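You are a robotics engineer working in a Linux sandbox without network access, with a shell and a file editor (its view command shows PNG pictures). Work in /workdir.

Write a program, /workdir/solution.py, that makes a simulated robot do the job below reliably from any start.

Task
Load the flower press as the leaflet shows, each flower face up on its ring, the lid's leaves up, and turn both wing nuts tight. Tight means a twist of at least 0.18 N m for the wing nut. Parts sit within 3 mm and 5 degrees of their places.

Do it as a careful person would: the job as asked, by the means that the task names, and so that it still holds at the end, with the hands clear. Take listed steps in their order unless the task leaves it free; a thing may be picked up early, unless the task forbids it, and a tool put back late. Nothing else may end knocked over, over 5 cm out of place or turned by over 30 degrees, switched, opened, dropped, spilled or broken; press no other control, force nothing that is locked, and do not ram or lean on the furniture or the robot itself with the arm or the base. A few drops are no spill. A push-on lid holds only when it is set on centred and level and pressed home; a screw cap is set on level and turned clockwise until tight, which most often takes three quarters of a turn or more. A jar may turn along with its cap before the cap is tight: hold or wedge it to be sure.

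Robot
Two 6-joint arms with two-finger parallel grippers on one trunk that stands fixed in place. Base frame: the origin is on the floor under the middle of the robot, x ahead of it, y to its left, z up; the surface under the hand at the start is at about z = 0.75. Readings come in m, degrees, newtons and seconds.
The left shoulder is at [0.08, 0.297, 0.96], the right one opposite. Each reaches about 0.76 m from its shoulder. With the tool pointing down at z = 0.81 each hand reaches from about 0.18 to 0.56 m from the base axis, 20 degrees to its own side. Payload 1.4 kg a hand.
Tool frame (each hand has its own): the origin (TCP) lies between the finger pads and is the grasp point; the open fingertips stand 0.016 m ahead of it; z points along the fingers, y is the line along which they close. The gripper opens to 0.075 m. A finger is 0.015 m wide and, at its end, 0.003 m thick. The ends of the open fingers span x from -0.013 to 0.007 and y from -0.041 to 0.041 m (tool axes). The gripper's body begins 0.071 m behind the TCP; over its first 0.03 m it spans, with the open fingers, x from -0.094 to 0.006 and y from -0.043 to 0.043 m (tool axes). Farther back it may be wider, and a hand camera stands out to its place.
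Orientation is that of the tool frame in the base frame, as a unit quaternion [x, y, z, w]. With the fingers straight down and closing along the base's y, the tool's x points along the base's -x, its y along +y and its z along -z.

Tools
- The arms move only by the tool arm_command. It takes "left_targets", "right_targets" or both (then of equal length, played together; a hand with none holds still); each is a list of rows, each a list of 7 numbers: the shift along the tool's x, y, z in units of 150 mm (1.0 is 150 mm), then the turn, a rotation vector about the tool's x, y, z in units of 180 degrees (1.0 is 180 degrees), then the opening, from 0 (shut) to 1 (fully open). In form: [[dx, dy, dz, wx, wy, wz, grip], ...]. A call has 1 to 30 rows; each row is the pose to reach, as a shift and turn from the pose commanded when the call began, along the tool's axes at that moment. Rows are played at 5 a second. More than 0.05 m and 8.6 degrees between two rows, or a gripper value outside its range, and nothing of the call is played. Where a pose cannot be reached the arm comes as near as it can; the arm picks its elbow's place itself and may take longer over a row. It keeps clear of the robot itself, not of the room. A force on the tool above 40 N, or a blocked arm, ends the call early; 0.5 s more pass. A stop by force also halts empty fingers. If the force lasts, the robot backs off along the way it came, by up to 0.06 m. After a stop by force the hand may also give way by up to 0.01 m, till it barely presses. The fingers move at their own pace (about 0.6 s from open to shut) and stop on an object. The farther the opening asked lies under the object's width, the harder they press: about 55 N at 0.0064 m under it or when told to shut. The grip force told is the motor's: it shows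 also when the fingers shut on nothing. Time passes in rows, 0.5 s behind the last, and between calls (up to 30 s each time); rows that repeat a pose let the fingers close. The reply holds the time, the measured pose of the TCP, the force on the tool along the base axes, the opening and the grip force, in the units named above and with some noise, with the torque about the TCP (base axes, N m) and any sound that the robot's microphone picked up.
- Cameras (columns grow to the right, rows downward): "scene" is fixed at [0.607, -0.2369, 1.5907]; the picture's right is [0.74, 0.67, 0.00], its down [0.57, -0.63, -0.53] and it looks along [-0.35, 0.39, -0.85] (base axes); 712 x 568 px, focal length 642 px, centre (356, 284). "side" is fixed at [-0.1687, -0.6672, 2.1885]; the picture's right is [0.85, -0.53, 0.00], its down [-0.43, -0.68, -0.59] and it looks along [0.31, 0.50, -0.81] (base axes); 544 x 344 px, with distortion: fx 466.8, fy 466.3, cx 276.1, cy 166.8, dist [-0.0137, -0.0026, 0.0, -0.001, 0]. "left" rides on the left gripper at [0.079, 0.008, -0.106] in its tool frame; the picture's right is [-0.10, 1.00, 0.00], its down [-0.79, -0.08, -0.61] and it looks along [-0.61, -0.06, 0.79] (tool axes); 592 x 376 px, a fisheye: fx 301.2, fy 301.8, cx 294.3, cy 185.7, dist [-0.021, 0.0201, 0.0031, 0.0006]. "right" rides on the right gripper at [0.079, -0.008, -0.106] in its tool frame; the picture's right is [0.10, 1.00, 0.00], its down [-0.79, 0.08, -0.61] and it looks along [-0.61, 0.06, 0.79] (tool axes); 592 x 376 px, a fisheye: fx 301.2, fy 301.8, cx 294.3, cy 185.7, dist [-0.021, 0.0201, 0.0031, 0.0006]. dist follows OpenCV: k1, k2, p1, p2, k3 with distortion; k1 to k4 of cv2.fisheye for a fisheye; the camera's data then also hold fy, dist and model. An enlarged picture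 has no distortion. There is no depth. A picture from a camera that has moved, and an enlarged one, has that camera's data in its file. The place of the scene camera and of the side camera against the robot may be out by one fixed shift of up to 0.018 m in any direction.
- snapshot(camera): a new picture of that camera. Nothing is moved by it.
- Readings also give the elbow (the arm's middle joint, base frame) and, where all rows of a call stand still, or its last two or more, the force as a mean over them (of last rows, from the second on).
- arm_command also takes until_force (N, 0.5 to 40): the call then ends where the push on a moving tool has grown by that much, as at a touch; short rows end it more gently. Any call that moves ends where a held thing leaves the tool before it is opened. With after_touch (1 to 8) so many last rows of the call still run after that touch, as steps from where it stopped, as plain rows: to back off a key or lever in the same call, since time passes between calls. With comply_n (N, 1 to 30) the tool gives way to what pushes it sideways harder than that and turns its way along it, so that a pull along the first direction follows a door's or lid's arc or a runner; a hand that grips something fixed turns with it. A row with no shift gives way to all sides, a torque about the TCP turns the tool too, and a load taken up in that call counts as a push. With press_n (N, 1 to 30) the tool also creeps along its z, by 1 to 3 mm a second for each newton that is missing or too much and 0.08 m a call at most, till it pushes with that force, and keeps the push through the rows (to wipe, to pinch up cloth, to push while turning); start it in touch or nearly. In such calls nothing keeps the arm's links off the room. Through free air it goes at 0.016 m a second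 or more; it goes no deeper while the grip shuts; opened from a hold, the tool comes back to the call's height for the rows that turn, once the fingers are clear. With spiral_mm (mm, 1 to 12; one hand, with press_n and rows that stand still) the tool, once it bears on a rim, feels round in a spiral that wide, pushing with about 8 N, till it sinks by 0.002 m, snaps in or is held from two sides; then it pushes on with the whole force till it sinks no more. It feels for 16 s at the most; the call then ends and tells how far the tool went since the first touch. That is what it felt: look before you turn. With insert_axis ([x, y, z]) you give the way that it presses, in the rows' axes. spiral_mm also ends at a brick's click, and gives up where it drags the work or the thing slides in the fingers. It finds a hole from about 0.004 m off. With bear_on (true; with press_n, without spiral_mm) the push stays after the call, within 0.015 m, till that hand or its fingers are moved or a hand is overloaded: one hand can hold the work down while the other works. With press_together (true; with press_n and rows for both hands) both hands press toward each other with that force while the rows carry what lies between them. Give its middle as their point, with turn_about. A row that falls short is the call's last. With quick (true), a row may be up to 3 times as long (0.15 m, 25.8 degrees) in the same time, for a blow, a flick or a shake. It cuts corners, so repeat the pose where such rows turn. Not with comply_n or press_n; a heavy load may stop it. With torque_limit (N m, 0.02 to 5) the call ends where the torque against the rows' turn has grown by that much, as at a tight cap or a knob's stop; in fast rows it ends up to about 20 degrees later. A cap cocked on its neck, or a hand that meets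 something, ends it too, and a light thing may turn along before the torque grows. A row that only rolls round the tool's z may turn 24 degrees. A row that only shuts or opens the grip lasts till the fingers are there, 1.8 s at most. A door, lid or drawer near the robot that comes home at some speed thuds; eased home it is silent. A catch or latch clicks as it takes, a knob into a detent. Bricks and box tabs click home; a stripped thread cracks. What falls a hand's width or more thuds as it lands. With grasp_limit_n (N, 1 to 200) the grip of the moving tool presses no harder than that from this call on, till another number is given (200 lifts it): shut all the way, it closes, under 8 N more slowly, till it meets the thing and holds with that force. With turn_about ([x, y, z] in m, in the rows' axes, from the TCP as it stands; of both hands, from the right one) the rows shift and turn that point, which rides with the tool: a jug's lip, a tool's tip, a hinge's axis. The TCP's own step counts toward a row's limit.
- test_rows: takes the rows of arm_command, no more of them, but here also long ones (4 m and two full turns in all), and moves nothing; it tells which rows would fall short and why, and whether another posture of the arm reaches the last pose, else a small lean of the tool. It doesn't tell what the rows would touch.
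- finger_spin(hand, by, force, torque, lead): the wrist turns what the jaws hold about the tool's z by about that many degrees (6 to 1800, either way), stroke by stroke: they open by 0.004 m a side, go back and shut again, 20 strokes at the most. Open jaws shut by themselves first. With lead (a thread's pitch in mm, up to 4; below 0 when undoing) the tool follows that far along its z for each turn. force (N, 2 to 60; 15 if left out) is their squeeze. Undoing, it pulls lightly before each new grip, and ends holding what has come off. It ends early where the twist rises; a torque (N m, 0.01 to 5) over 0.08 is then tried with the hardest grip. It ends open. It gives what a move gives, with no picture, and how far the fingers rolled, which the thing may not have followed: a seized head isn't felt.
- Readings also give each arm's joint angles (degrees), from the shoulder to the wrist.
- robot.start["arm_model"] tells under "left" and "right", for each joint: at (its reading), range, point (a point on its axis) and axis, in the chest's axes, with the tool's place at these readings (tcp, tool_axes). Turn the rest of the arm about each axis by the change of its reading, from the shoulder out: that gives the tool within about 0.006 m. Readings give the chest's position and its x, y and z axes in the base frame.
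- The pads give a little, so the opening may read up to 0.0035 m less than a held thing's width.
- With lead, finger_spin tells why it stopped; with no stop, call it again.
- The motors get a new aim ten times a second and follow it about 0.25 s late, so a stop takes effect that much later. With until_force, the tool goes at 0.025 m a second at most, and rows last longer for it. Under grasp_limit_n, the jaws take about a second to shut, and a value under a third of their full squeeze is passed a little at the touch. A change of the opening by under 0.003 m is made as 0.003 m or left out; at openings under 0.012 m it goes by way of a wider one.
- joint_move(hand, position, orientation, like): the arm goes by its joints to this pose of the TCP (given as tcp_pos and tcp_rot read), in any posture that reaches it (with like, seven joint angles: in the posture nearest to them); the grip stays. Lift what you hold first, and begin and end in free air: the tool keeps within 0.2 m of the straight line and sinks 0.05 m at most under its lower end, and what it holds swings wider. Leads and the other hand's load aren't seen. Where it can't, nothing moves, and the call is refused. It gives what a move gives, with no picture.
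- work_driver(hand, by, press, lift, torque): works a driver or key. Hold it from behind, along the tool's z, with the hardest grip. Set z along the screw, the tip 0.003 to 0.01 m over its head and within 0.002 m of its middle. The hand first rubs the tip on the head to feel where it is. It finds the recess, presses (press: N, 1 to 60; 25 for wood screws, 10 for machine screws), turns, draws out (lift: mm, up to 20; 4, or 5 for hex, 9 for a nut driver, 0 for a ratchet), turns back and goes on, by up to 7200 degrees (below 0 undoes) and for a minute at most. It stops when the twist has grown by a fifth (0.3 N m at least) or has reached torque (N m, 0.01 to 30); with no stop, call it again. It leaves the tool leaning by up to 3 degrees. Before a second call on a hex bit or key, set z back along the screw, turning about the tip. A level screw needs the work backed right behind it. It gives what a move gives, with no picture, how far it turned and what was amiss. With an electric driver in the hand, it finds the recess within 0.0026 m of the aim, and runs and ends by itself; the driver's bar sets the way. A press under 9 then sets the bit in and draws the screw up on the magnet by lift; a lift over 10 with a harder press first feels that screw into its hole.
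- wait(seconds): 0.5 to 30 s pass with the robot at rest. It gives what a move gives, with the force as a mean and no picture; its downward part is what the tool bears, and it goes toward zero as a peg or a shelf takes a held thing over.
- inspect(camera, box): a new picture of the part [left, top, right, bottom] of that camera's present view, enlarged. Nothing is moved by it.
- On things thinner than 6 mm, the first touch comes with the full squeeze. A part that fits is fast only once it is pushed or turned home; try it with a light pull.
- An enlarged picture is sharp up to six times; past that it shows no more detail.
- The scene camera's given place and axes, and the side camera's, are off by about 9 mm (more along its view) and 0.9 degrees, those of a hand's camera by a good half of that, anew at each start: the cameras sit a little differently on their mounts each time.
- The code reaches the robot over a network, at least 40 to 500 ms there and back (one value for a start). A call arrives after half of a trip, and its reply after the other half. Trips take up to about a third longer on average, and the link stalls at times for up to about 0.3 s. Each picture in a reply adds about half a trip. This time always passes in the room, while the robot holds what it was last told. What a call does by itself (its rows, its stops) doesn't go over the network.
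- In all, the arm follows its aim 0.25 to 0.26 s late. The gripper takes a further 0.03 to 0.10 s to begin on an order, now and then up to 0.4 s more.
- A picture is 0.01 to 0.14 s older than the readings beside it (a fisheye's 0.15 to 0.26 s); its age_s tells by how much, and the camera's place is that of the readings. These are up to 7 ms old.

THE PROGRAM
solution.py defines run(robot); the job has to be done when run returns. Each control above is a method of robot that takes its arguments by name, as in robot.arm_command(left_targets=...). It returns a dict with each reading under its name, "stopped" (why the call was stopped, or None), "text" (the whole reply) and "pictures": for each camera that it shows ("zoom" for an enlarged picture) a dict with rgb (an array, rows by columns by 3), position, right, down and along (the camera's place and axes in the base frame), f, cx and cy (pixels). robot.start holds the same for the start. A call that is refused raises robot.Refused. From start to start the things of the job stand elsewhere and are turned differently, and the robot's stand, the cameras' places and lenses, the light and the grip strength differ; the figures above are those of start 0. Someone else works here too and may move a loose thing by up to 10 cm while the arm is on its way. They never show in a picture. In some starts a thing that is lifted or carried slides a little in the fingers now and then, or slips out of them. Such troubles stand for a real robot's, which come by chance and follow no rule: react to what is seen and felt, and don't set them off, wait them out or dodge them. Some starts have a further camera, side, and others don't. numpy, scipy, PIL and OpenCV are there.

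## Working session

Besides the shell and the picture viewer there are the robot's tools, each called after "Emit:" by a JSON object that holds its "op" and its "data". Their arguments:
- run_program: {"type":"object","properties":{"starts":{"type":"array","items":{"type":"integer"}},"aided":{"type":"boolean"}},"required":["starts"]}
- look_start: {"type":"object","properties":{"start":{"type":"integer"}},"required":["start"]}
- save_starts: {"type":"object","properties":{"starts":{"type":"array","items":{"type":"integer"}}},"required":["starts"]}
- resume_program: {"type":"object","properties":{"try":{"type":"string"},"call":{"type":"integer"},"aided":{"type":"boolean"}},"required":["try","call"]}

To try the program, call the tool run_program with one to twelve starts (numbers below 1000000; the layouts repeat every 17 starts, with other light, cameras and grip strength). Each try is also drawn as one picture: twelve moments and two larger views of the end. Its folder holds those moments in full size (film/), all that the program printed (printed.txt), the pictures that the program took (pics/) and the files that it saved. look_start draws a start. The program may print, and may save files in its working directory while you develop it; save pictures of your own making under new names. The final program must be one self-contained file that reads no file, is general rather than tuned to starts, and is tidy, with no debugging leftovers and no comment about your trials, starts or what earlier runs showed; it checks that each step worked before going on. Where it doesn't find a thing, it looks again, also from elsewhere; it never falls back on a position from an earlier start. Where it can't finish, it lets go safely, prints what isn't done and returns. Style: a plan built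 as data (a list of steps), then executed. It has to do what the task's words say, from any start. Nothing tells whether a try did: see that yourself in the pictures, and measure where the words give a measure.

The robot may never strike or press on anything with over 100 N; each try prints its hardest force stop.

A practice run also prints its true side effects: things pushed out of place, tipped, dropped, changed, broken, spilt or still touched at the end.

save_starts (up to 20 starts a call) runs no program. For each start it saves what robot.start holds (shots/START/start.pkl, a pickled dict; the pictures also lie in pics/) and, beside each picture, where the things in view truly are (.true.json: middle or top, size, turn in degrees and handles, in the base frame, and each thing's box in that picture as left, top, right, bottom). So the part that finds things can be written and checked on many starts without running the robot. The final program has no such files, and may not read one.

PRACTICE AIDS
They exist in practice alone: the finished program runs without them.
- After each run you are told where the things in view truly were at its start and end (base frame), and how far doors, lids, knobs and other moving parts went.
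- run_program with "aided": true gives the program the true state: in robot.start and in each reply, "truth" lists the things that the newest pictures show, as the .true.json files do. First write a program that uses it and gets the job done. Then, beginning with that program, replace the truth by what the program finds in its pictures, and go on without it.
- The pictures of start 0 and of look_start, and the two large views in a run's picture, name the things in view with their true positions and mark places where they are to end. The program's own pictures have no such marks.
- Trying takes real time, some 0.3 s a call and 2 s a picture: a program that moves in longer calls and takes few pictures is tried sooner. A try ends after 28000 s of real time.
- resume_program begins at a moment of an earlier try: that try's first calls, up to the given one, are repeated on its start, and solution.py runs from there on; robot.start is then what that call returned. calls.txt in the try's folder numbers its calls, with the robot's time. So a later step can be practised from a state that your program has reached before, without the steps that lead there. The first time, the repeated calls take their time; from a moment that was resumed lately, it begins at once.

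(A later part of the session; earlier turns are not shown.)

```bash
cd /workdir && cat src/g_sight.py src/h_hands.py
```

```text
    def relative(self, arm, thing, x):
        """The thing's pose in the camera, for values x of the arm's and the thing's slots."""
        return inv(arm.true_pose(x[..., :-6]) @ arm.mount) @ nudged(thing.origin, x[..., -6:])

    def doubt(self, arm, thing):
        """The covariance of the thing's pose against this arm's camera, in the thing's frame."""
        slot = np.r_[arm.slot, thing.slot]
        believed = self.relative(arm, thing, self.belief.x[slot])
        return self.belief.covariance(
            slot, lambda x: untwist(inv(believed) @ self.relative(arm, thing, x)))

    def fit(self, arm, picture, thing, guess=None, offsets=NEARBY):
        """Fits a thing where it is believed to be, or from a guess of its pose in the camera."""
        guess = inv(arm.camera) @ thing.pose if guess is None else guess
        spread = 2 * self.doubt(arm, thing) + spread_of(*[1 * MM] * 3, 0.3, 0.3, 1)
        return max((Fit(picture, thing.edges, guess @ shift(*offset), spread, REACHES)
                    for offset in offsets), key=lambda fit: fit.match + fit.marked)

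    def absorb(self, arm, thing, fit, gate=40):
        noise = np.linalg.inv(fit.information / 1.5 ** 2 + spread_of(*[1] * 3, *[1e-3] * 3))
        noise += spread_of(*[0.2 * MM] * 3, *[0.1] * 3)
        return self.belief.update(
            np.r_[arm.slot, thing.slot],
            lambda x: untwist(inv(fit.pose) @ self.relative(arm, thing, x)), noise, gate)

    def board_guess(self, arm, picture):
        """Lays the board's outline round its blue, however far off the arm may still be."""
        blue = picture.board_mask()
        if not blue.any():
            return None
        outline = np.zeros(blue.shape, np.uint8)
        cv2.polylines(outline, [cv2.convexHull(cv2.findNonZero(np.uint8(blue)))], True, 1, 3)
        usable = ndimage.binary_erosion(picture.hidden == 0, iterations=6)
        pixels = np.argwhere((outline > 0) & blue & usable)[:, ::-1]
        if len(pixels) < 200:
            return None
        rays = picture.ray(pixels[::len(pixels) // 150])
        slot = np.r_[arm.slot, self.board.slot]
        mean = self.belief.x[slot]
        root = np.linalg.cholesky(self.belief.P[np.ix_(slot, slot)] + 1e-12 * np.eye(len(slot)))

        def misses(u, scale):
            camera = inv(self.relative(arm, self.board, mean + root @ u))
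            outside = (abs(on_level(camera, rays, 0)[:, :2]) - self.board.size[:2] / 2).max(1)
            return np.r_[np.sign(outside) * np.sqrt(np.log1p((outside / scale) ** 2)), u]

        u = np.zeros(len(slot))
        for scale in (0.03, 0.01, 0.004):
            u = least_squares(misses, u, max_nfev=20, args=[scale]).x
        return self.relative(arm, self.board, mean + root @ u)

    def oriented(self, arm):
        """Whether this arm knows where the board is."""
        return np.diag(self.doubt(arm, self.board))[:3].max() < 0.006 ** 2

    def see_board(self, arm, picture):
        guess = None if self.oriented(arm) else self.board_guess(arm, picture)
        if guess is not None or self.oriented(arm):
            fit = self.fit(arm, picture, self.board, guess)
            if fit.match > 0.5 and fit.seen > 0.15:
                self.absorb(arm, self.board, fit)

    def level(self, height):
        return self.board.pose @ shift(z=height - BOARD_TOP)

    def floor_under(self, points, without=None, rim=0.0):
        """The height of what a loose thing at each point would lie on, were that wider by a rim."""
        local = apply(inv(self.board.pose), points)[..., :2]
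        floor = np.full(local.shape[:-1], TABLE)
        for top, size in ((0 * UP, self.board.size), Board.STAND, Board.REST):
            floor[(abs(local - top[:2]) < size[:2] / 2 + rim).all(-1)] = BOARD_TOP + top[2]
        for plate in self.plates:
            if plate.known and plate is not without:
                inside = abs(apply(inv(plate.pose), points)) < plate.size / 2 + rim
                top = np.maximum(floor, plate.pose[2, 3] + plate.rise)
                floor = np.where(inside[..., :2].all(-1), top, floor)
        return floor

    def plate_guesses(self, arm, picture, plate):
        """Level poses at which a patch of the plate's colour has the plate's size and shape."""
        cell, level = 3 * MM, self.level(BOARD_TOP + 0.018 + plate.rise)
        places, colours, covered = picture.flattened(inv(arm.camera) @ level, 0.25, 0.45, cell)
        like = np.exp(-0.5 * norm((colours - plate.colour) / [0.35, 0.11, 0.11]) ** 2) * covered
        offsets = cell * vec(*np.mgrid[-36:37, -36:37], 0)
        found = []
        for yaw in range(-90, 90, 5):
            outside = (abs(offsets @ rz(yaw)) - plate.size / 2)[..., :2].max(-1)
            inside, border = outside < -cell, (outside > cell) & (outside < 4 * cell)
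            score = cv2.filter2D(like, -1, inside / inside.sum() - border / border.sum(),
                                 borderType=cv2.BORDER_CONSTANT)
            peaks = (score > 0.2) & (score == ndimage.maximum_filter(score, 15))
            found += [(value, place, yaw) for value, place in zip(score[peaks], places[peaks])]
        guesses = []
        for _, place, yaw in sorted(found, key=lambda item: -item[0]):
            T = level @ pose(rz(yaw), place)
            if all(norm(gap(T, other)[:3]) > 0.03 for other in guesses):
                T[2, 3] = self.floor_under(T[:3, 3]) + plate.height
                if plate.last_seen is not None and T[:3, 0] @ plate.last_seen[:3, 0] < 0:
                    T = T @ pose(rz(180))
                guesses.append(T)
        return guesses[:3]

    def see_plate(self, arm, picture, plate):
        """Confirms a plate where it is believed to be, or pushed a little from there."""
        for _ in range(2):
            fit = self.fit(arm, picture, plate)
            if fit.good and self.absorb(arm, plate, fit):
                return True
            plate.loosen(2 * PUSHED)
        return False

    def spot_plate(self, arm, picture, plate):
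        """Looks for a plate anywhere in the picture."""
        for guess in self.plate_guesses(arm, picture, plate):
            if all(norm(gap(guess, other.pose)[:2]) > 0.02
                   for other in self.plates if other.known and other is not plate):
                plate.put(guess, FLAT)
                fit = self.fit(arm, picture, plate, offsets=[*NEARBY, (-0.012, 0), (0.012, 0)])
                if fit.good and self.absorb(arm, plate, fit):
                    return True
        plate.origin = None
        return False

    def spot_flower(self, arm, picture, flower):
        """Looks for a flower anywhere in the picture."""
        to_camera = inv(arm.camera)
        level = self.level(PEG_TOP)
        place = picture.rosette(to_camera @ level, flower.colour, 0.23, 0.39, 2 * MM)
        flower.origin = None
        if place is not None:
            point = apply(level, place)
            floor = self.floor_under(point)
            on_peg = floor == STAND_TOP and norm(place[:2] - Board.PEGS[:, :2]).min() < 0.012
            height = (PEG_TOP if on_peg else floor) + flower.height
            flower.put(pose(level[:3, :3] @ rz(90),
                            on_level(arm.camera, apply(to_camera, point), height)), FLAT)
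            if not self.see_flower(arm, picture, flower):
                flower.origin = None
        return flower.known

    def see_flower(self, arm, picture, flower):
        """Confirms a flower within 0.012 m of where it is believed to be."""
        face = inv(arm.camera) @ flower.pose @ shift(z=-PETALS)
        place = picture.rosette(face, flower.colour, 0.034, 0.034, 0.4 * MM)
        if place is None or norm(place) > 0.012:
            return False
        seen = unit(apply(face, place))

        def miss(x):
            return unit(apply(self.relative(arm, flower, x), -PETALS * UP))[..., :2] - seen[:2]

        flower.put(flower.pose, FLAT)
        return self.belief.update(np.r_[arm.slot, flower.slot], miss, spread_of(0.002, 0.002))

    def nut_leads(self, arm, picture):
        """Places in a wide picture where sharp edges run all ways and nothing known lies."""
        to_camera, level = inv(arm.camera), self.level(BOARD_TOP + 0.002)
        for thing in self.things:
            for middle, size in thing.blocks()[thing is self.board:] if thing.known else []:
                corners = middle + (size + 0.006) * grid(*[(-0.5, 0.5)] * 3).T
                picture.hide(apply(to_camera @ thing.pose, corners), rim=2)
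        places, colours, covered = picture.flattened(to_camera @ level, 0.225, 0.42, MM)
        covered = ndimage.binary_erosion(covered & (places[..., 0] < 0.205), iterations=3)
        xx, xy, yy = slopes(colours)
        weight = covered * np.clip(np.sqrt(xx + yy) / 0.05 - 0.4, 0, 1) / (xx + yy + 1e-9)
        xx, xy, yy = (cv2.GaussianBlur(np.float32(weight * part), (0, 0), 9) for part in (xx, xy, yy))
        score = xx + yy - np.hypot(xx - yy, 2 * xy)
        peaks = (score > 0.3) & (score == ndimage.maximum_filter(score, 41))
        return list(zip(score[peaks], apply(level, places[peaks])))

    def match_nut(self, picture, nut, groups, reach):
        """The best fit from groups of guesses in the camera, and its score."""
        fits = []
        for guesses, count in groups:
            scores, poses = picture.search(nut.edges, guesses, 0.6 * MM, reach)
            fits += [Fit(picture, nut.edges, guess, spread_of(*[0.003] * 3, *[8] * 3), NUT_REACHES, 0)
                     for guess in poses[np.argsort(-scores)[:count]]]
        scores = [picture.search(nut.edges, fit.pose[None], 0.3 * MM, 0.4 * MM)[0][0]
                  if fit.seen > 0.4 else 0 for fit in fits]
        return fits[np.argmax(scores)], max(scores)

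    def spot_nut(self, arm, nut, point, least):
        """Looks closely for a nut in any attitude near the point. Returns the score of the best."""
        picture, floor = arm.picture(point, 0.04), self.floor_under(point)
        yaws, tilts, rolls = grid(range(0, 360, 10), (90, 120, 140, 160), range(-30, 31, 15))
        attitudes = ((rz(np.arange(0, 360, 6)) @ rx(Nut.LYING), 2), (rz(np.arange(0, 180, 6)), 3),
                     (rz(yaws) @ ry(rolls) @ rx(tilts), 6))
        groups = [(inv(arm.camera) @ nut.resting(R, point, floor), count) for R, count in attitudes]
        fit, score = self.match_nut(picture, nut, groups, 0.018)
        if GLIMPSED < score < CERTAIN + 0.04:
            again = self.match_nut(picture, nut, [(nut.variants(fit.pose, 24), 6)], 0.006)
            fit, score = max((fit, score), again, key=lambda found: found[1])
        T = arm.camera @ fit.pose
        middle = apply(T, Nut.MIDDLE)
        if any(norm(middle - other.middle) < 0.012
               for other in self.nuts if other.known and other is not nut):
            return 0
        if score > least:
            standing = lean_of(T) < STANDING
            R = (upright(T) if standing else T)[:3, :3]
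            sight = np.arange(-0.015, 0.015, 0.2 * MM)[:, None] * unit(middle - arm.camera[:3, 3])
            poses = pose(R, middle + sight - R @ Nut.MIDDLE)
            rims = apply(poses, nut.rims[:, :3])
            afloat = (rims[..., 2] > self.floor_under(rims, rim=-2.5 * MM)).all(1)
            if afloat[0] and not afloat.all():
                nut.put(poses[afloat.argmin()], SEATED if standing else LEANING)
            else:
                nut.put(T, ANY_WAY)
            self.absorb(arm, nut, fit, np.inf)
        return score

    def see_nut(self, arm, picture, nut):
        """Confirms a nut where it is believed to be, and learns from it."""
        guesses = inv(arm.camera) @ pose(rz(np.array([-6, 0, 6])) @ nut.pose[:3, :3], nut.pose[:3, 3])
        fit, score = self.match_nut(picture, nut, [(guesses, 3)], 0.012)
        nut.loosen(PUSHED)
        return score > CONFIRMED and self.absorb(arm, nut, fit, 80)

    def follow_leads(self, nut, count):
        """Looks closely at the likeliest leads until the nut is found."""
        for _ in range(count):
            settled = self.blanks + [other.middle for other in self.nuts if other.known]
            self.leads = [(score, point) for score, point in self.leads
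                          if all(norm((point - place)[:2]) > 0.02 for place in settled)]
            if nut.known or not self.leads:
                return
            point = max(self.leads, key=lambda lead: lead[0])[1]
            arm = self.nearer(point)
            self.blanks.append(point)
            least = LIKELY
            for along in (-UP, unit(vec(0.4, -0.3 * arm.sign, -1))):
                with contextlib.suppress(Setback):
                    self.view(arm, point, 0.19, along=along)
                    score = self.spot_nut(arm, nut, point, least)
                    least = max(least, score)
                    if not GLIMPSED < score < CERTAIN:
                        break

    def scan(self, arm):
        """Takes a wide picture, and learns from all that lies open in it."""
        picture = arm.picture()
        if arm.mount is arm.told_mount:
            arm.find_mount(picture)
        arm.hide_load(picture)
        self.see_board(arm, picture)
        held = [arm.held for arm in self.arms]
        if self.oriented(arm):
            for plate in self.plates:
                if plate.known:
                    fit = self.fit(arm, picture, plate)
                    if not (fit.good and self.absorb(arm, plate, fit)) and fit.seen > 0.6:
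                        plate.lose()
                if not (plate.known or plate.loaded or plate in held):
                    self.spot_plate(arm, picture, plate)
            for flower in self.flowers:
                if not (flower.known or flower.loaded or flower in held):
                    self.spot_flower(arm, picture, flower)
            self.leads += self.nut_leads(arm, picture)

    def survey(self, arm):
        """Finds the board from its end on this arm's side, then looks along it."""
        for across, along, heading in ((0, 0.28, -75), (0, 0.36, -75), (0, 0.22, -40),
                                       (-0.05, 0.3, 0), (0, 0.42, -90)):
            self.view(arm, apply(self.board.pose, (across, along * arm.sign, 0)), 0.34,
                      heading * arm.sign)
            self.scan(arm)
            if self.oriented(arm):
                break
        else:
            raise Setback(f"the {arm.side} hand does not find the board")
        for along, heading in ((0.22, 15), (0.03, -70)):
            self.view(arm, apply(self.board.pose, (0, along * arm.sign, 0)), 0.3, heading * arm.sign)
            self.scan(arm)

    def locate(self, thing):
        """Searches for a thing whose place is not known, beginning where it was last seen."""
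        if thing.known:
            return
        places = apply(self.board.pose, grid((-0.11, 0.11), (-0.26, -0.09, 0.09, 0.26), [0]).T)
        if thing.last_seen is not None:
            last = vec(*apply(thing.last_seen, thing.blocks()[0][0])[:2], BOARD_TOP)
            places = np.vstack([last, places[np.argsort(norm(places - last))]])
            self.leads, self.blanks = [(1, last)], []
        for heading in (-50, 30):
            for place in places:
                if isinstance(thing, Nut):
                    self.follow_leads(thing, 3)
                if thing.known:
                    return
                arm = self.nearer(place)
                with contextlib.suppress(Setback):
                    self.view(arm, place, 0.25, heading * arm.sign)
                    self.scan(arm)
        if not thing.known:
            raise Setback(f"the {thing.name} is nowhere to be seen")

    def confirm(self, arm, *things):
        """Checks the things, and the hand's load, in one picture taken from where the hand is."""
        picture = arm.picture(things[0].middle, things[0].size[0] * 0.6 + 0.02)
        if arm.held and not isinstance(arm.held, Nut):
            self.see_load(arm, picture)
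        arm.hide_load(picture)
        for thing in things:
            see = {Flower: self.see_flower, Nut: self.see_nut}.get(type(thing), self.see_plate)
            if not see(arm, picture, thing):
                thing.lose()
                raise Setback(f"the {thing.name} is not where it was")

    def see_load(self, arm, picture=None, turned=12):
        """Finds how the load sits in the fingers."""
        thing, guess = arm.held, inv(arm.mount) @ arm.hold
        if picture is None:
            picture = arm.picture(apply(arm.pose, arm.hold[:3, 3]), thing.size[0] * 0.6 + 0.012)
        if isinstance(thing, Flower):
            place = picture.rosette(guess @ shift(z=-PETALS), thing.colour, 0.034, 0.034, 0.4 * MM)
            found = None if place is None else guess @ pose(p=place)
        elif isinstance(thing, Nut):
            fit, score = self.match_nut(picture, thing, [(thing.variants(guess, turned), 4)], 0.008)
            found = fit.pose if score > CONFIRMED else None
        else:
            fit = Fit(picture, thing.edges, guess, spread_of(0.004, 0.002, 0.003, 3, 4, 1),
                      (24, 18, *REACHES))
            found = fit.pose if fit.good else None
        if found is None:
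            raise Setback(f"the {thing.name} does not sit well in the fingers")
        arm.hold = arm.mount @ found

    def take(self, arm, thing, target, force, width, touch=False):
        """Picks a thing up with the tool at the target, which follows where the thing is seen."""
        self.park(self.other(arm))
        arm.back_off()
        arm.opening, before = min(FULL_OPENING, width + 0.014), thing.pose
        self.travel(arm, shift(z=HOVER) @ target)
        self.confirm(arm, thing)
        moved = gap(before, thing.pose) * [1, 1, 0, 0, 0, 1]
        target = nudged(pose(p=before[:3, 3]), moved) @ pose(p=-before[:3, 3]) @ target
        arm.settle(shift(z=0.008) @ target, 1.5 * MM, 3 * MM)
        if touch:
            arm.slide(shift(z=-0.003) @ target, 0.003)
        else:
            arm.settle(target, 2 * MM, MM)
        if gap(target, arm.pose)[2] > 0.004:
            thing.lose()
            raise Setback(f"the fingers do not get down round the {thing.name}")
        arm.grasp(thing, force)
        arm.lift(0.015)

    def space(self, thing, poses):
        """How far the thing at each pose would be from the other things and the board's edge."""
        points = apply(poses, thing.points())
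        room = (self.board.size / 2 - abs(apply(inv(self.board.pose), points)))[..., :2].min(-1) + 0.02
        for other in self.things:
            for middle, size in other.blocks()[other is self.board:] if other.known else []:
                if other is not thing and not other.loaded:
                    outside = abs(apply(inv(other.pose), points) - middle) - size / 2
                    room = np.minimum(room, outside[..., :2].max(-1))
        return room.min(-1)

    def places(self, spacing):
        return apply(self.board.pose, grid(np.arange(-0.15, 0.151, spacing),
                                           np.arange(-0.22, 0.151, spacing), [0]).T)

    def set_down(self, arm):
        """Lays the load on a free part of the board, as near as may be."""
        if arm.held is not self.base:
            with contextlib.suppress(Setback):
                self.locate(self.base)
        if not arm.held:
            return
        thing, now = arm.held, arm.pose @ arm.hold
        places = self.places(0.015)
        lying = not isinstance(thing, Nut)
        poses = np.concatenate([
            pose(rz(yaw + yaw_of(now)) if lying else rz(yaw) @ now[:3, :3], places)
            for yaw in (0, -45, 45, 90, -90)])
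        tools = poses @ inv(arm.hold)
        lowest = np.minimum(apply(poses[0], thing.points())[:, 2].min() - thing.FEET,
                            apply(tools[0], hand_points(arm.width))[:, 2].min())
        poses = shift(z=BOARD_TOP - lowest) @ poses
        tools, room = poses @ inv(arm.hold), self.space(thing, poses)
        cost = norm(gap(now, poses) * [5, 5, 0, 0, 0, 0.005]) + 100 * np.maximum(0, 0.035 - room)
        best, _ = self.choose(arm, [tools, shift(z=HOVER) @ tools], cost, opening=arm.width + 0.012)
        if best is None:
            raise Setback(f"there is no place for the {thing.name}")
        self.travel(arm, shift(z=0.012) @ tools[best])
        arm.slide(tools[best], 0.004)
        arm.release()
        thing.lose()


def fingertips(width):
    return grid((-0.006, 0.006), (-width / 2, width / 2), [FINGERTIP]).T


def sunk(tools, width, height, touch):
    """The tool poses moved until both fingertips reach this height, or one if they touch there."""
    tips = apply(tools, fingertips(width))[..., 2]
    tips = np.minimum(tips[:, :2], tips[:, 2:])
    return shift(z=height - (tips.min(1) if touch else tips.max(1))) @ tools
```

```bash
cd /workdir && cat src/i_steps.py src/l_plan.py
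```

```text
# ------------------------------------------------------------------------------ loading the press

def plate_grips(room, plate):
    """Tool poses that take a plate across its width, their costs, and whether they touch down."""
    headings, tilts, rolls, offsets = grid((0, 180), range(-20, 41, 10), (-8, -4, 0, 4, 8),
                                           (-0.03, -0.015, 0, 0.015))
    tools = plate.pose @ hand(vec(offsets * np.cos(np.radians(headings)), 0, 0), headings, tilts, rolls)
    cost = (tilts / 30) ** 2 + abs(rolls) / 4 + ((offsets + 0.008) / 0.025) ** 2
    height = plate.pose[2, 3] - min(plate.size[2] + 0.5 * MM, 0.01)
    floor = room.floor_under(plate.middle, plate)
    if floor < REST_TOP - MM and height < floor + MM:
        return sunk(tools, plate.size[1], floor, True), cost + abs(rolls), True
    return sunk(tools, plate.size[1], height, False), cost, False


def look_round(room):
    for arm in room.arms:
        room.survey(arm)
    for thing in room.things:
        room.locate(thing)
    room.right.nut, room.left.nut = sorted(room.nuts, key=lambda nut: nut.middle[1])


def site_cost(poses):
    return (((poses[..., 0, 3] - 0.34) / 0.05) ** 2 + (poses[..., 1, 3] / 0.04) ** 2
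            + (wrap(yaw_of(poses) - 90, 180) / 15) ** 2)


def site_press(room):
    """Sets the press crosswise before the robot, where each hand reaches over one stud."""
    base = room.base
    room.locate(base)
    places = room.places(0.01) + UP * base.height
    sites = np.concatenate([pose(rz(yaw), places) for yaw in (-100, -90, -80)])
    sites = np.concatenate([[base.pose], sites[site_cost(sites) < 8]])
    cost = site_cost(sites) + (np.maximum(0, 0.04 - room.space(base, sites)) / 0.012) ** 2
    if cost[0] < cost.min() + 1.5:
        return
    tools, cost, site = *plate_grips(room, base)[:2], sites[cost.argmin()]
    options = []
    for arm, there in itertools.product(room.arms, (site, site @ pose(rz(180)))):
        placed = there @ inv(base.pose) @ tools
        best, total = room.choose(arm, [tools, shift(z=HOVER) @ tools, placed, shift(z=HOVER) @ placed],
                                  cost, without=[base, *room.arms], opening=0.07)
        options.append((total, arm, best, there))
    _, arm, best, site = min(options, key=lambda option: option[0])
    if best is None:
        raise Setback("neither hand can take the base")
    room.take(arm, base, tools[best], FIRM, base.size[1])
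    room.travel(arm, shift(z=0.015) @ site @ inv(arm.hold))
    room.see_load(arm)
    arm.settle(shift(z=0.003) @ site @ inv(arm.hold), 2 * MM)
    arm.slide(shift(z=-0.001) @ site @ inv(arm.hold), 0.003)
    arm.release()
    base.put(pose(rz(yaw_of(base.pose)), vec(*base.pose[:2, 3], site[2, 3])), FLAT)
    room.confirm(arm, base)


def find_front(room):
    """Turns the base's frame so that its lettered side, the leaflet's front, lies toward -y."""
    base, arm = room.base, room.right
    room.locate(base)
    near = -1 if base.pose[0, 1] > 0 else 1
    side = pose(rx(90), base.size * [0, near / 2, -0.5])
    room.view(arm, apply(base.pose, side[:3, 3]), 0.19, yaw_of(base.pose) + 90 * -near,
              unit(vec(0.7, 0, -0.7)))
    picture = arm.picture(base.middle, 0.13)
    fit = room.fit(arm, picture, base)
    if fit.match < 0.5:
        base.lose()
        raise Setback("the base is not where it was")
    if picture.lettered(fit.pose @ side) == (near > 0):
        base.origin = base.origin @ pose(rz(180))


def thread_plate(room, plate):
    """Lowers a plate over both studs."""
    base = room.base
    room.locate(base)
    if plate.loaded:
        return
    room.locate(plate)
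    covered = [flower for flower in room.flowers if flower.loaded and base.cover is room.white]
    seat = base.rise + max([flower.height for flower in covered], default=0)
    tools, cost, touch = plate_grips(room, plate)

    def over(height, flip):
        return base.pose @ pose(rz(flip), UP * (height + plate.size[2]))

    options = []
    for arm, flip in itertools.product(room.arms, (0, 180)):
        placed = over(seat, flip) @ inv(plate.pose) @ tools
        best, total = room.choose(
            arm, [tools, shift(z=HOVER) @ tools, placed, shift(z=0.045) @ placed], cost,
            without=[base, plate, room.board, *room.flowers, *room.arms], opening=0.068)
        options.append((total + abs(gap(plate.pose, over(0, flip))[5]) / 400, arm, best, flip))
    _, arm, best, flip = min(options, key=lambda option: option[0])
    if best is None:
        plate.lose()
        raise Setback(f"neither hand can take the {plate.name}")
    room.take(arm, plate, tools[best], MODERATE, plate.size[1], touch)
    room.see_load(arm)
    for _ in range(4):
        beside = shift(np.array([-0.07, 0.07])) @ over(STUD_HEIGHT + 0.012, flip) @ inv(arm.hold)
        ease = np.minimum(arm.slack(beside) / 10, room.clearance(arm, beside) / 0.008)
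        room.travel(arm, beside[np.argmax(np.minimum(ease, 1))])
        room.confirm(arm, base)
        arm.settle(over(STUD_HEIGHT + 0.01, flip) @ inv(arm.hold), 3 * MM, 4 * MM)
        arm.settle(over(STUD_HEIGHT + 0.003, flip) @ inv(arm.hold), 0.7 * MM)
        pressed = over(STUD_HEIGHT - 0.009, flip) @ inv(arm.hold)
        arm.slide(pressed, 0.003)
        if gap(pressed, arm.pose)[2] > 0.004:
            arm.stir(pressed, 2.5 * MM)
        base.loosen(PUSHED)
        room.see_load(arm)
        holes = apply(inv(base.pose) @ arm.pose @ arm.hold, vec([-STUD, STUD], 0, -plate.size[2]))
        if holes[:, 2].max() < STUD_HEIGHT - 0.0033:
            break
        arm.lift(0.022)
    else:
        raise Setback(f"the {plate.name} does not go over the studs")
    arm.slide(shift(z=seat + MM - holes[:, 2].mean()) @ arm.pose, 0.006)
    arm.release()
    base.add_plate(plate, seat)
    for flower in covered:
        flower.origin = None
    room.confirm(arm, base)


def seat_of(room, flower):
    """The pose that a flower has in the middle of its ring."""
    along = RING * (room.flowers.index(flower) - 1)
    return room.base.pose @ shift(along, 0, room.base.rise + flower.height)


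def see_on_ring(room, arm, flower):
    """Looks closely at a laid flower. Returns its seat, found from the printed rings alone."""
    pad, seat = room.base.pose @ shift(z=room.base.rise), seat_of(room, flower)
    picture = arm.picture(seat[:3, 3], 0.055)
    rings = max((Fit(picture, lambda eye: RINGS, inv(arm.camera) @ pad @ shift(*offset),
                     spread_of(*[2 * MM] * 3, 0.3, 0.3, 1), REACHES) for offset in NEARBY),
                key=lambda fit: fit.match)
    seat = rings.pose @ inv(pad) @ seat
    place = picture.rosette(seat @ shift(z=-PETALS), flower.colour, 0.034, 0.034, 0.4 * MM)
    if rings.match < 0.5 or place is None or norm(place) > 0.012:
        room.base.lose()
        flower.lose()
        raise Setback(f"the {flower.name} is not seen on its ring")
    flower.put(arm.camera @ seat @ pose(p=place), FLAT)
    return arm.camera @ seat


def centre_flower(room, arm, flower):
    """Lets the flower onto the pad, and slides it until it is seen in the middle of its ring."""
    for attempt in range(9):
        arm.open_round(0.004)
        seat = see_on_ring(room, arm, flower)
        if norm(gap(seat, flower.pose)[:2]) < (0.7 + 0.1 * attempt) * MM:
            return arm.lift(HOVER + 0.01)
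        lowered = sunk(arm.pose[None], arm.width, seat[2, 3] - flower.height + 1.2 * MM, True)
        arm.settle(lowered[0], 2 * MM, 0.8 * MM)
        arm.grasp(flower, GENTLE)
        arm.settle(seat @ inv(arm.hold), 0.5 * MM, MM)
    arm.release()
    raise Setback(f"the {flower.name} does not stay in the middle of its ring")


def lay_flower(room, flower):
    """Lays a flower on its ring on the white pad."""
    base, flower.loaded = room.base, False
    room.locate(base)
    room.locate(flower)
    flip = pose(rz(0 if flower.pose[:3, 0] @ base.pose[:3, 0] > 0 else 180))

    def over(height):
        return shift(z=height) @ seat_of(room, flower) @ flip

    underside = flower.pose[2, 3] - flower.height
    touch = underside - room.floor_under(flower.middle) < 0.004
    headings, tilts = grid(range(-180, 180, 15), range(-20, 41, 10))
    tools = sunk(hand(flower.middle, headings, tilts), flower.size[1],
                 underside - 0.5 * MM * (not touch), touch)
    placed = over(0.002) @ inv(flower.pose) @ tools
    options = []
    for arm in room.arms:
        best, total = room.choose(
            arm, [tools, shift(z=HOVER) @ tools, placed, shift(z=HOVER) @ placed],
            (tilts / 30) ** 2, -0.002, without=[flower, *room.arms], opening=0.044)
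        options.append((total, arm, best))
    _, arm, best = min(options, key=lambda option: option[0])
    if best is None:
        flower.lose()
        raise Setback(f"neither hand can take the {flower.name}")
    room.take(arm, flower, tools[best], GENTLE, flower.size[1], touch)
    room.travel(arm, over(HOVER) @ inv(arm.hold))
    room.confirm(arm, base)
    arm.settle(over(0.0025) @ inv(arm.hold), 0.8 * MM, 2.5 * MM)
    centre_flower(room, arm, flower)
    flower.loaded = True


def check_flowers(room):
    """Looks at all the flowers once more before they are covered, and lays strayed ones again."""
    base, arm = room.base, room.right
    room.locate(base)
    for flower in room.flowers:
        if not (flower.loaded and flower.known):
            lay_flower(room, flower)
    room.view(arm, base.middle, 0.2, yaw_of(base.pose) % 180 - 90)
    room.confirm(arm, base)
    for flower in room.flowers:
        flower.loaded = norm(gap(see_on_ring(room, arm, flower), flower.pose)[:2]) < 1.7 * MM
    if not all(flower.loaded for flower in room.flowers):
        raise Setback("a flower has strayed from its ring")


# -------------------------------------------------------------------------------------- the job

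TRIES = 6


def clear_hands(room):
    for arm in room.arms:
        arm.back_off()
    for arm in room.arms:
        room.park(arm)


def make_plan(room):
    """The steps of the job: what each is to achieve, its function, and that function's arguments."""
    return [
        ("find all the parts", look_round),
        ("set the press within reach of both hands", site_press),
        ("find the front of the press", find_front),
        ("put on the white pad, rings up", thread_plate, room.white),
        *[(f"lay the {flower.name} on its ring", lay_flower, flower) for flower in room.flowers],
        ("check all three flowers", check_flowers),
        ("put on the green pad", thread_plate, room.green),
        ("put on the lid, leaves up", thread_plate, room.lid),
        *[(f"stand the {arm.side} wing nut up", stand_nut, arm) for arm in room.arms],
        *[(f"screw on the {arm.side} wing nut", screw_on, arm) for arm in room.arms],
        ("turn both wing nuts tight", tighten_both),
        ("take the hands clear", clear_hands),
    ]


def let_go(room):
    """Frees both hands: they draw back from the press, and lay down what they carry."""
    for arm in room.arms:
        with contextlib.suppress(Setback, room.robot.Refused):
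            arm.back_off()
    for arm in room.arms:
        with contextlib.suppress(Setback, room.robot.Refused):
            arm.slide(room.raised(arm, arm.pose, min(arm.pose[2, 3] + HOVER, 0.87)))
    for arm in room.arms:
        if arm.held:
            room.set_down(arm)


def carry_out(room, aim, step, *arguments):
    """Tries a step until it comes off, and tells whether it has."""
    for attempt in range(TRIES):
        try:
            if attempt:
                let_go(room)
            step(room, *arguments)
            print(f"Done: {aim}.")
            return True
        except (Setback, room.robot.Refused) as trouble:
            print(f"Trouble ({aim}): {trouble}.")
    return False


def run(robot):
    room = Room(robot)
    plan = make_plan(room)
    while plan and carry_out(room, *plan[0]):
        del plan[0]
    if plan:
        carry_out(room, "let go safely", let_go)
        carry_out(room, "take the hands clear", clear_hands)
        print("Not done: " + "; ".join(aim for aim, *_ in plan) + ".")
```

```bash
cd /workdir && cat src/j_nuts.py src/k_turn.py
```

```text
# ------------------------------------------------------------------------- standing the nuts up
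# A pinch is the two points of a nut that the pads meet, and how far askew it may be taken.

BY_TIPS = MM * np.array([[-17, 0, 14], [17, 0, 14]]), 9.0
BY_FACES = MM * np.array([[0, 0, 0], [0, 0, 9.2]]), 28.0
BY_SIDES = MM * np.array([[0, -6.5, 4.6], [0, 6.5, 4.6]]), 18.0
FINGER_END = MM * vec([6, 0, -6, -12.5, -19, -26], 0, [15.5, 15.5, 15.5, 7.5, 0, -8])
TILTS, STANDING_LEAN = np.linspace(-33, 53, 18), 36


def pad_depth(points):
    """How far points in the tool frame lie within the outline of the pads."""
    x, z = points[..., 0], points[..., 2]
    return np.minimum(np.minimum(5.6 * MM - x, FINGERTIP - z), 0.771 * x - 0.637 * z + 14.3 * MM)


def pinches(room, nut, pinch):
    """Tool poses that pinch a nut so: poses, the nut's width in each, costs, and floor contact."""
    contacts, tolerance = apply(nut.pose, pinch[0]), pinch[1]
    headings, tilts, rolls, offsets = grid(range(0, 360, 5), (-31, -25, -15, 0, 15, 30, 38, 45, 51),
                                           range(-15, 16, 5), MM * np.arange(-6, 7, 2))
    tools = hand(contacts.mean(0), headings, tilts, rolls)
    askew = np.degrees(np.arccos(abs(tools[:, :3, 1] @ unit(contacts[1] - contacts[0])) - 1e-9))
    near = askew < 1.5 * tolerance
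    tools, askew, rolls = tools[near], askew[near], rolls[near]
    across = apply(inv(tools) @ nut.pose, nut.rims[:, :3])[..., 1]
    widths = np.ptp(across, axis=1)
    tools = (shift(z=-0.006) @ pose(p=offsets[near, None] * unit(tools[:, :3, 0] * [1, 1, 0]))
             @ tools @ shift(y=across.min(1) + widths / 2, z=-FINGERTIP))
    lift = np.zeros(len(tools))
    for spread in (widths + 0.02, widths + 0.008, norm(contacts[1] - contacts[0])):
        for side in (-0.5, 0.5):
            ends = apply(tools @ shift(y=side * spread), FINGER_END)
            lift = np.maximum(lift, (room.floor_under(ends, rim=2 * MM) - ends[..., 2]).max(1))
    tools = shift(z=lift) @ tools
    depth = pad_depth(apply(inv(tools), contacts)).min(1)
    cost = (askew / tolerance) ** 2 + (rolls / 12) ** 2 + np.maximum(0, 1 - depth / (4 * MM)) ** 2 * 6
    held = depth > 0.5 * MM
    return tools[held], widths[held], cost[held], lift[held] > 0


def off_rest(nuts, standing):
    """By how many degrees nuts at these poses are off standing, or off lying on their side."""
    rests = rx([0] if standing else [Nut.LYING, -Nut.LYING])[:, 2]
    return np.degrees(np.arccos(np.clip(nuts[..., 2, :3] @ rests.T, -1, 1))).min(-1)


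def standing_lean(holds):
    """How near to upright the hand can bring nuts that it holds like this, just over the board."""
    return off_rest(hand(np.zeros(3), 0, TILTS)[:, None] @ holds, True).min(0)


def from_above(nuts):
    """The tool poses that hold upright nuts by their wing tips."""
    return nuts @ hand(UP * (0.007 + FINGERTIP), 90)


def pick_nut(room, nut, user):
    """Picks a nut up, if possible so that it can then be stood on its foot."""
    tools, widths, cost, touch = map(np.concatenate, zip(*[
        pinches(room, nut, pinch) for pinch in (BY_TIPS, BY_FACES, BY_SIDES)]))
    lean = standing_lean(inv(tools) @ nut.pose)
    cost = cost + np.where(lean < STANDING_LEAN, lean / 30, 8)
    eyes = apply(shift(z=HOVER) @ tools, user.mount[:3, 3])
    sight = nut.middle + np.linspace(0.08, 0.6, 12)[:, None, None] * (eyes - nut.middle)
    cost += 5 * (sight[..., 2] < room.floor_under(sight) + 0.003).any(0)
    for failed in nut.tried:
        cost += 6 * np.exp(-(norm(gap(failed, tools)[:, 3:]) / 25) ** 2)
    options = []
    for arm in room.arms:
        best, total = room.choose(arm, [tools, shift(z=HOVER) @ tools], cost + (arm is not user),
                                  -0.003, tries=1500, without=[nut, *room.arms], opening=0.048)
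        options.append((total, arm, best))
    _, arm, best = min(options, key=lambda option: option[0])
    if best is None:
        nut.lose()
        raise Setback(f"neither hand can take the {nut.name}")
    nut.tried.append(tools[best])
    room.take(arm, nut, tools[best], MODERATE, widths[best], touch[best])
    room.see_load(arm, turned=24)
    nut.tried.clear()
    return arm


def settings(room, arm, standing):
    """Tool poses that set the held nut on a free part of the board, and their costs."""
    attitudes = hand(np.zeros(3), 0, *grid(TILTS, (-10, -5, 0, 5, 10)))
    off = off_rest(attitudes @ arm.hold, standing) + 20 * abs(attitudes[:, 2, 1])
    attitudes = attitudes @ pose(p=-apply(arm.hold, Nut.MIDDLE))
    points = np.vstack([apply(arm.hold, arm.held.rims[:, :3]), fingertips(arm.width)])
    attitudes = shift(z=-apply(attitudes, points)[..., 2].min(1)) @ attitudes
    places = room.places(0.02)
    space = room.space(arm.held, pose(p=places))
    place, heading, attitude = np.int32(
        grid(np.flatnonzero(space > 0.025), range(0, 360, 15), np.argsort(off)[:4]))
    tools = pose(rz(heading), places[place]) @ attitudes[attitude]
    cost = (off[attitude] / 4 + 8 * np.maximum(0, 1 - space[place] / 0.06) ** 2
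            + norm(gap(arm.pose, tools) * [2, 2, 0, 0.003, 0.003, 0.003]))
    reached = arm.slack(tools) > 2
    return tools[reached], cost[reached]


def retakings(nuts, standing):
    """The two likeliest tool poses for taking each nut again, once it has come to rest."""
    places = apply(nuts, Nut.MIDDLE) * [1, 1, 0] + UP * BOARD_TOP
    if standing:
        return [from_above(pose(rz(yaw_of(nuts) + flip), places)) for flip in (0, 180)]
    wings = np.degrees(np.arctan2(nuts[:, 1, 2], nuts[:, 0, 2]))
    return [hand(places + 0.016 * UP, wings + flip, tilt) for flip, tilt in ((0, -31), (180, 50))]


def put_nut(room, arm, user):
    """Stands the held nut where the user can take it, or else lays it down more handily."""
    nut, standing = arm.held, standing_lean(arm.hold[None])[0] < STANDING_LEAN + 4
    tools, cost = settings(room, arm, standing)
    again = np.concatenate(retakings(tools @ arm.hold, standing))
    cost = np.tile(cost, 2) + 10 * np.maximum(0, 1 - user.slack(again) / 12) ** 2
    few = np.argsort(cost)[:2500]
    tools, clear = tools[few % len(tools)], room.clearance(user, again[few], 0.05, room.arms)
    best, _ = room.choose(arm, [tools, shift(z=HOVER) @ tools],
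                          cost[few] + 1000 * np.maximum(0, 0.002 - clear), -0.001, tries=1200,
                          without=room.arms, opening=0.046)
    if best is None:
        raise Setback(f"there is no place for the {nut.name}")
    room.travel(arm, shift(z=0.014) @ tools[best])
    arm.settle(shift(z=0.006) @ tools[best], 3 * MM, 1.5 * MM)
    arm.slide(shift(z=-0.5 * MM) @ tools[best], 0.003)
    arm.release()
    nut.lose()


def stand_nut(room, user):
    """Brings an arm's nut to stand on its foot. Returns the pose in which that arm can take it."""
    nut = user.nut
    for _ in range(5):
        room.locate(nut)
        tools = from_above(upright(nut.pose) @ pose(rz([0, 180])))
        if lean_of(nut.pose) < STANDING:
            best, _ = room.choose(user, [tools, shift(z=HOVER) @ tools], np.zeros(2),
                                  without=[nut, *room.arms], opening=0.048)
            if best is not None:
                return tools[best]
        put_nut(room, pick_nut(room, nut, user), user)
    raise Setback(f"the {nut.name} does not come to stand")


# ------------------------------------------------------------------------- turning the nuts tight

PITCH, TIGHT = 1 * MM, 0.3
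NUT_OPENING, BOSS_OPENING, WING_PLAY = 0.05, 0.0105, 10
BOSS_GRIP = UP * (4 * MM + FINGERTIP)


def end_of(room, arm):
    """Which way along the base the end on this arm's side lies."""
    return arm.sign * np.sign(room.base.pose[1, 0])


def on_stud(room, arm, height):
    return apply(room.base.pose, (STUD * end_of(room, arm), 0, height))


def steady_press(room, arm):
    """Grips the press by this arm's end, leaning away from the other stud."""
    base, end = room.base, end_of(room, arm)
    if arm.astride is base:
        return
    tilts, rolls, places = grid(range(20, 51, 5), (-5, 0, 5), (0.07, 0.078, 0.086))
    tools = base.pose @ hand(vec(end * places, 0, 0), 90 + 90 * end, tilts, rolls)
    tools = sunk(tools @ shift(z=-FINGERTIP), base.size[1], base.pose[2, 3] - 0.006, False)
    backed = tools @ shift(z=-0.05)
    cost = abs(tilts - 40) / 10 + abs(rolls) / 3 + abs(places - 0.078) / 0.01
    best, _ = room.choose(arm, [tools, backed], cost, without=[base, *room.arms], opening=0.07)
    if best is None:
        raise Setback(f"the {arm.side} hand cannot hold the press")
    target = inv(base.pose) @ tools[best]
    arm.opening = FULL_OPENING
    room.travel(arm, backed[best])
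    room.confirm(arm, base)
    arm.astride = base
    arm.slide(base.pose @ target)
    arm.settle(base.pose @ target, 1.5 * MM)
    arm.grip(0, MODERATE)
    base.loosen(PUSHED)
    if not base.fits(arm.width):
        raise Setback("the fingers have missed the press")


def swing(room, arm, point):
    """The first and the last heading of the widest clockwise turn of the tool at a point."""
    ahead = point - arm.shoulder[:3, 3]
    headings = np.degrees(np.arctan2(ahead[1], ahead[0])) + np.arange(150, -151, -5)
    tools = hand(point, headings)
    clear = room.clearance(arm, tools, NUT_OPENING, [room.base, *room.nuts], load=False) > 0
    free = clear & (arm.slack(tools) > 5)
    if free.sum() < 40:
        raise Setback(f"the {arm.side} hand has no room to turn over its stud")
    runs = ndimage.label(free)[0]
    return headings[runs == np.bincount(runs[free]).argmax()][[0, -1]]


def wind(arm, axis, tool, angle, pace):
    """Turns the tool clockwise down the thread. Returns whether it has met a tight twist."""
    angles = np.linspace(0, angle, 1 + int(np.ceil(abs(angle) / pace)))[1:]
    screw = pose(rz(-angles), axis - UP * PITCH * angles[:, None] / 360)
    stopped = arm.follow(screw @ pose(p=-axis) @ tool, torque_limit=TIGHT, quick=pace > 8)
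    return "torque" in (stopped or "")


def start_nut(room, arm):
    """Sets this arm's nut on its stud, and turns it into the thread."""
    base, nut = room.base, arm.nut
    room.take(arm, nut, stand_nut(room, arm), MODERATE, nut.size[0])
    room.see_load(arm)
    first, last = swing(room, arm, on_stud(room, arm, STUD_HEIGHT) + BOSS_GRIP) + [-5, 5]

    def over(height):
        yaw = first + yaw_of(pose(DOWN) @ arm.hold)
        return pose(rz(yaw), on_stud(room, arm, STUD_HEIGHT + height)) @ inv(arm.hold)

    def depth():
        return on_stud(room, arm, STUD_HEIGHT)[2] - (arm.pose @ arm.hold)[2, 3]

    room.travel(arm, over(0.022))
    steady_press(room, room.other(arm))
    for _ in range(4):
        room.confirm(arm, base)
        room.see_load(arm)
        arm.settle(over(0.003), 0.6 * MM)
        pressed = over(-0.006)
        arm.slide(pressed, 0.002)
        room.see_load(arm)
        if depth() > 1.4 * MM:
            foot = (arm.pose @ arm.hold)[:3, 3]
            arm.held, arm.astride, nut.loaded = None, nut, True
            wind(arm, foot, pressed, first - last, 7.5)
            if depth() > 1.9 * MM:
                break
            wind(arm, foot, arm.pose, last - first, 7.5)
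            arm.held, arm.astride, nut.loaded = nut, None, False
        arm.slide(over(0.022))
    else:
        raise Setback(f"the {nut.name} does not go onto its stud")
    nut.put(upright(arm.pose @ arm.hold), ON_STUD)
    arm.grip(NUT_OPENING)
    face_nut(room, arm)
    see_on_stud(room, arm)


def see_on_stud(room, arm):
    """Confirms a nut on its stud. Returns how far it is turned back from where it was believed."""
    nut = arm.nut
    guesses = inv(arm.camera) @ nut.pose @ pose(rz(np.arange(0, 180, 8)))
    fit, score = room.match_nut(arm.picture(nut.middle, 0.04), nut, [(guesses, 3)], 0.009)
    turned = yaw_of(arm.camera @ fit.pose) - yaw_of(nut.pose)
    nut.origin = nut.origin @ pose(rz(turned))
    nut.loosen(ON_STUD * [2, 2, 0.1, 0.5, 0.5, 1])
    if score < CONFIRMED or not room.absorb(arm, nut, fit, 80):
        nut.lose()
        raise Setback(f"the {nut.name} is not seen on its stud")
    return wrap(turned, 180)


def face_nut(room, arm):
    """Swings the open hand back round its nut. Returns its aim, and the angle then left ahead."""
    point = arm.nut.pose[:3, 3] + BOSS_GRIP
    first, last = swing(room, arm, point)
    heading = first - (first - yaw_of(arm.nut.pose) + WING_PLAY) % 180
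    tool = hand(point, heading)
    if norm(gap(arm.pose, tool)[3:]) > 12:
        arm.sweep(room.leg(arm, arm.pose, tool))
    return tool, heading - last


def reach_nut(room, arm):
    """Brings the open fingers round a nut on its stud, while the other hand steadies the press."""
    nut = arm.nut
    if arm.astride is nut:
        return
    room.locate(room.base)
    if site_cost(room.base.pose) > 12:
        site_press(room)
    stud = on_stud(room, arm, STUD_HEIGHT - 0.005)
    if nut.loaded and nut.known:
        nut.put(shift(*stud[:2], nut.pose[2, 3]), ON_STUD)
    elif nut.loaded:
        nut.lose(pose(p=stud))
    room.locate(nut)
    nut.loaded = norm(nut.pose[:3, 3] - stud) < 0.01 and lean_of(nut.pose) < 10
    if not nut.loaded:
        return start_nut(room, arm)
    steady_press(room, room.other(arm))
    point = nut.pose[:3, 3] + BOSS_GRIP
    tool = hand(point, swing(room, arm, point)[0] - 50)
    room.travel(arm, shift(z=HOVER) @ tool)
    see_on_stud(room, arm)
    arm.astride, arm.opening = nut, NUT_OPENING
    arm.slide(pose(tool[:3, :3], nut.pose[:3, 3] + BOSS_GRIP))
    face_nut(room, arm)
    see_on_stud(room, arm)


def stroke(room, arm, pace):
    """Closes the fingers lightly on the nut's boss, so that they drive a wing, and turns.

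    Returns how far the nut has gone, and whether it has resisted with a tight twist.
    """
    nut = arm.nut
    tool, angle = face_nut(room, arm)
    arm.settle(tool, 2 * MM, 1.5 * MM)
    arm.grip(BOSS_OPENING, FIRM)
    if arm.width > 0.02:
        raise Setback(f"the fingers do not close round the {nut.name}")
    before = arm.pose
    resisted = wind(arm, nut.pose[:3, 3], tool, angle, pace)
    turned = (10 - gap(before, arm.pose)[5]) % 360 - 10
    nut.origin = shift(z=-PITCH * turned / 360) @ nut.origin @ pose(rz(-turned))
    arm.grip(NUT_OPENING)
    face_nut(room, arm)
    return turned - see_on_stud(room, arm), resisted


def screw_on(room, arm):
    """Puts this arm's nut on, and runs it down its stud until it is about to touch the lid."""
    reach_nut(room, arm)
    for _ in range(16):
        above = arm.nut.pose[:3, 3] - on_stud(room, arm, room.base.rise)
        if above[2] < 0.7 * PITCH or stroke(room, arm, 14)[1]:
            return
    raise Setback(f"the {arm.nut.name} does not run down its stud")


def tighten(room, arm):
    """Turns this arm's nut until it resists and goes no farther. Returns how far it has gone."""
    reach_nut(room, arm)
    total = 0
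    for _ in range(16):
        turned, resisted = stroke(room, arm, 6.5)
        total += turned
        if resisted and turned < 20:
            return total
    raise Setback(f"the {arm.nut.name} does not come tight")


def tighten_both(room):
    """Tightens the nuts in turn, until one is found tight after the other has been tightened."""
    for visit, arm in enumerate([room.right, room.left] * 4):
        if tighten(room, arm) < 20 and visit > 0:
            return
    raise Setback("the wing nuts do not stay tight")
```

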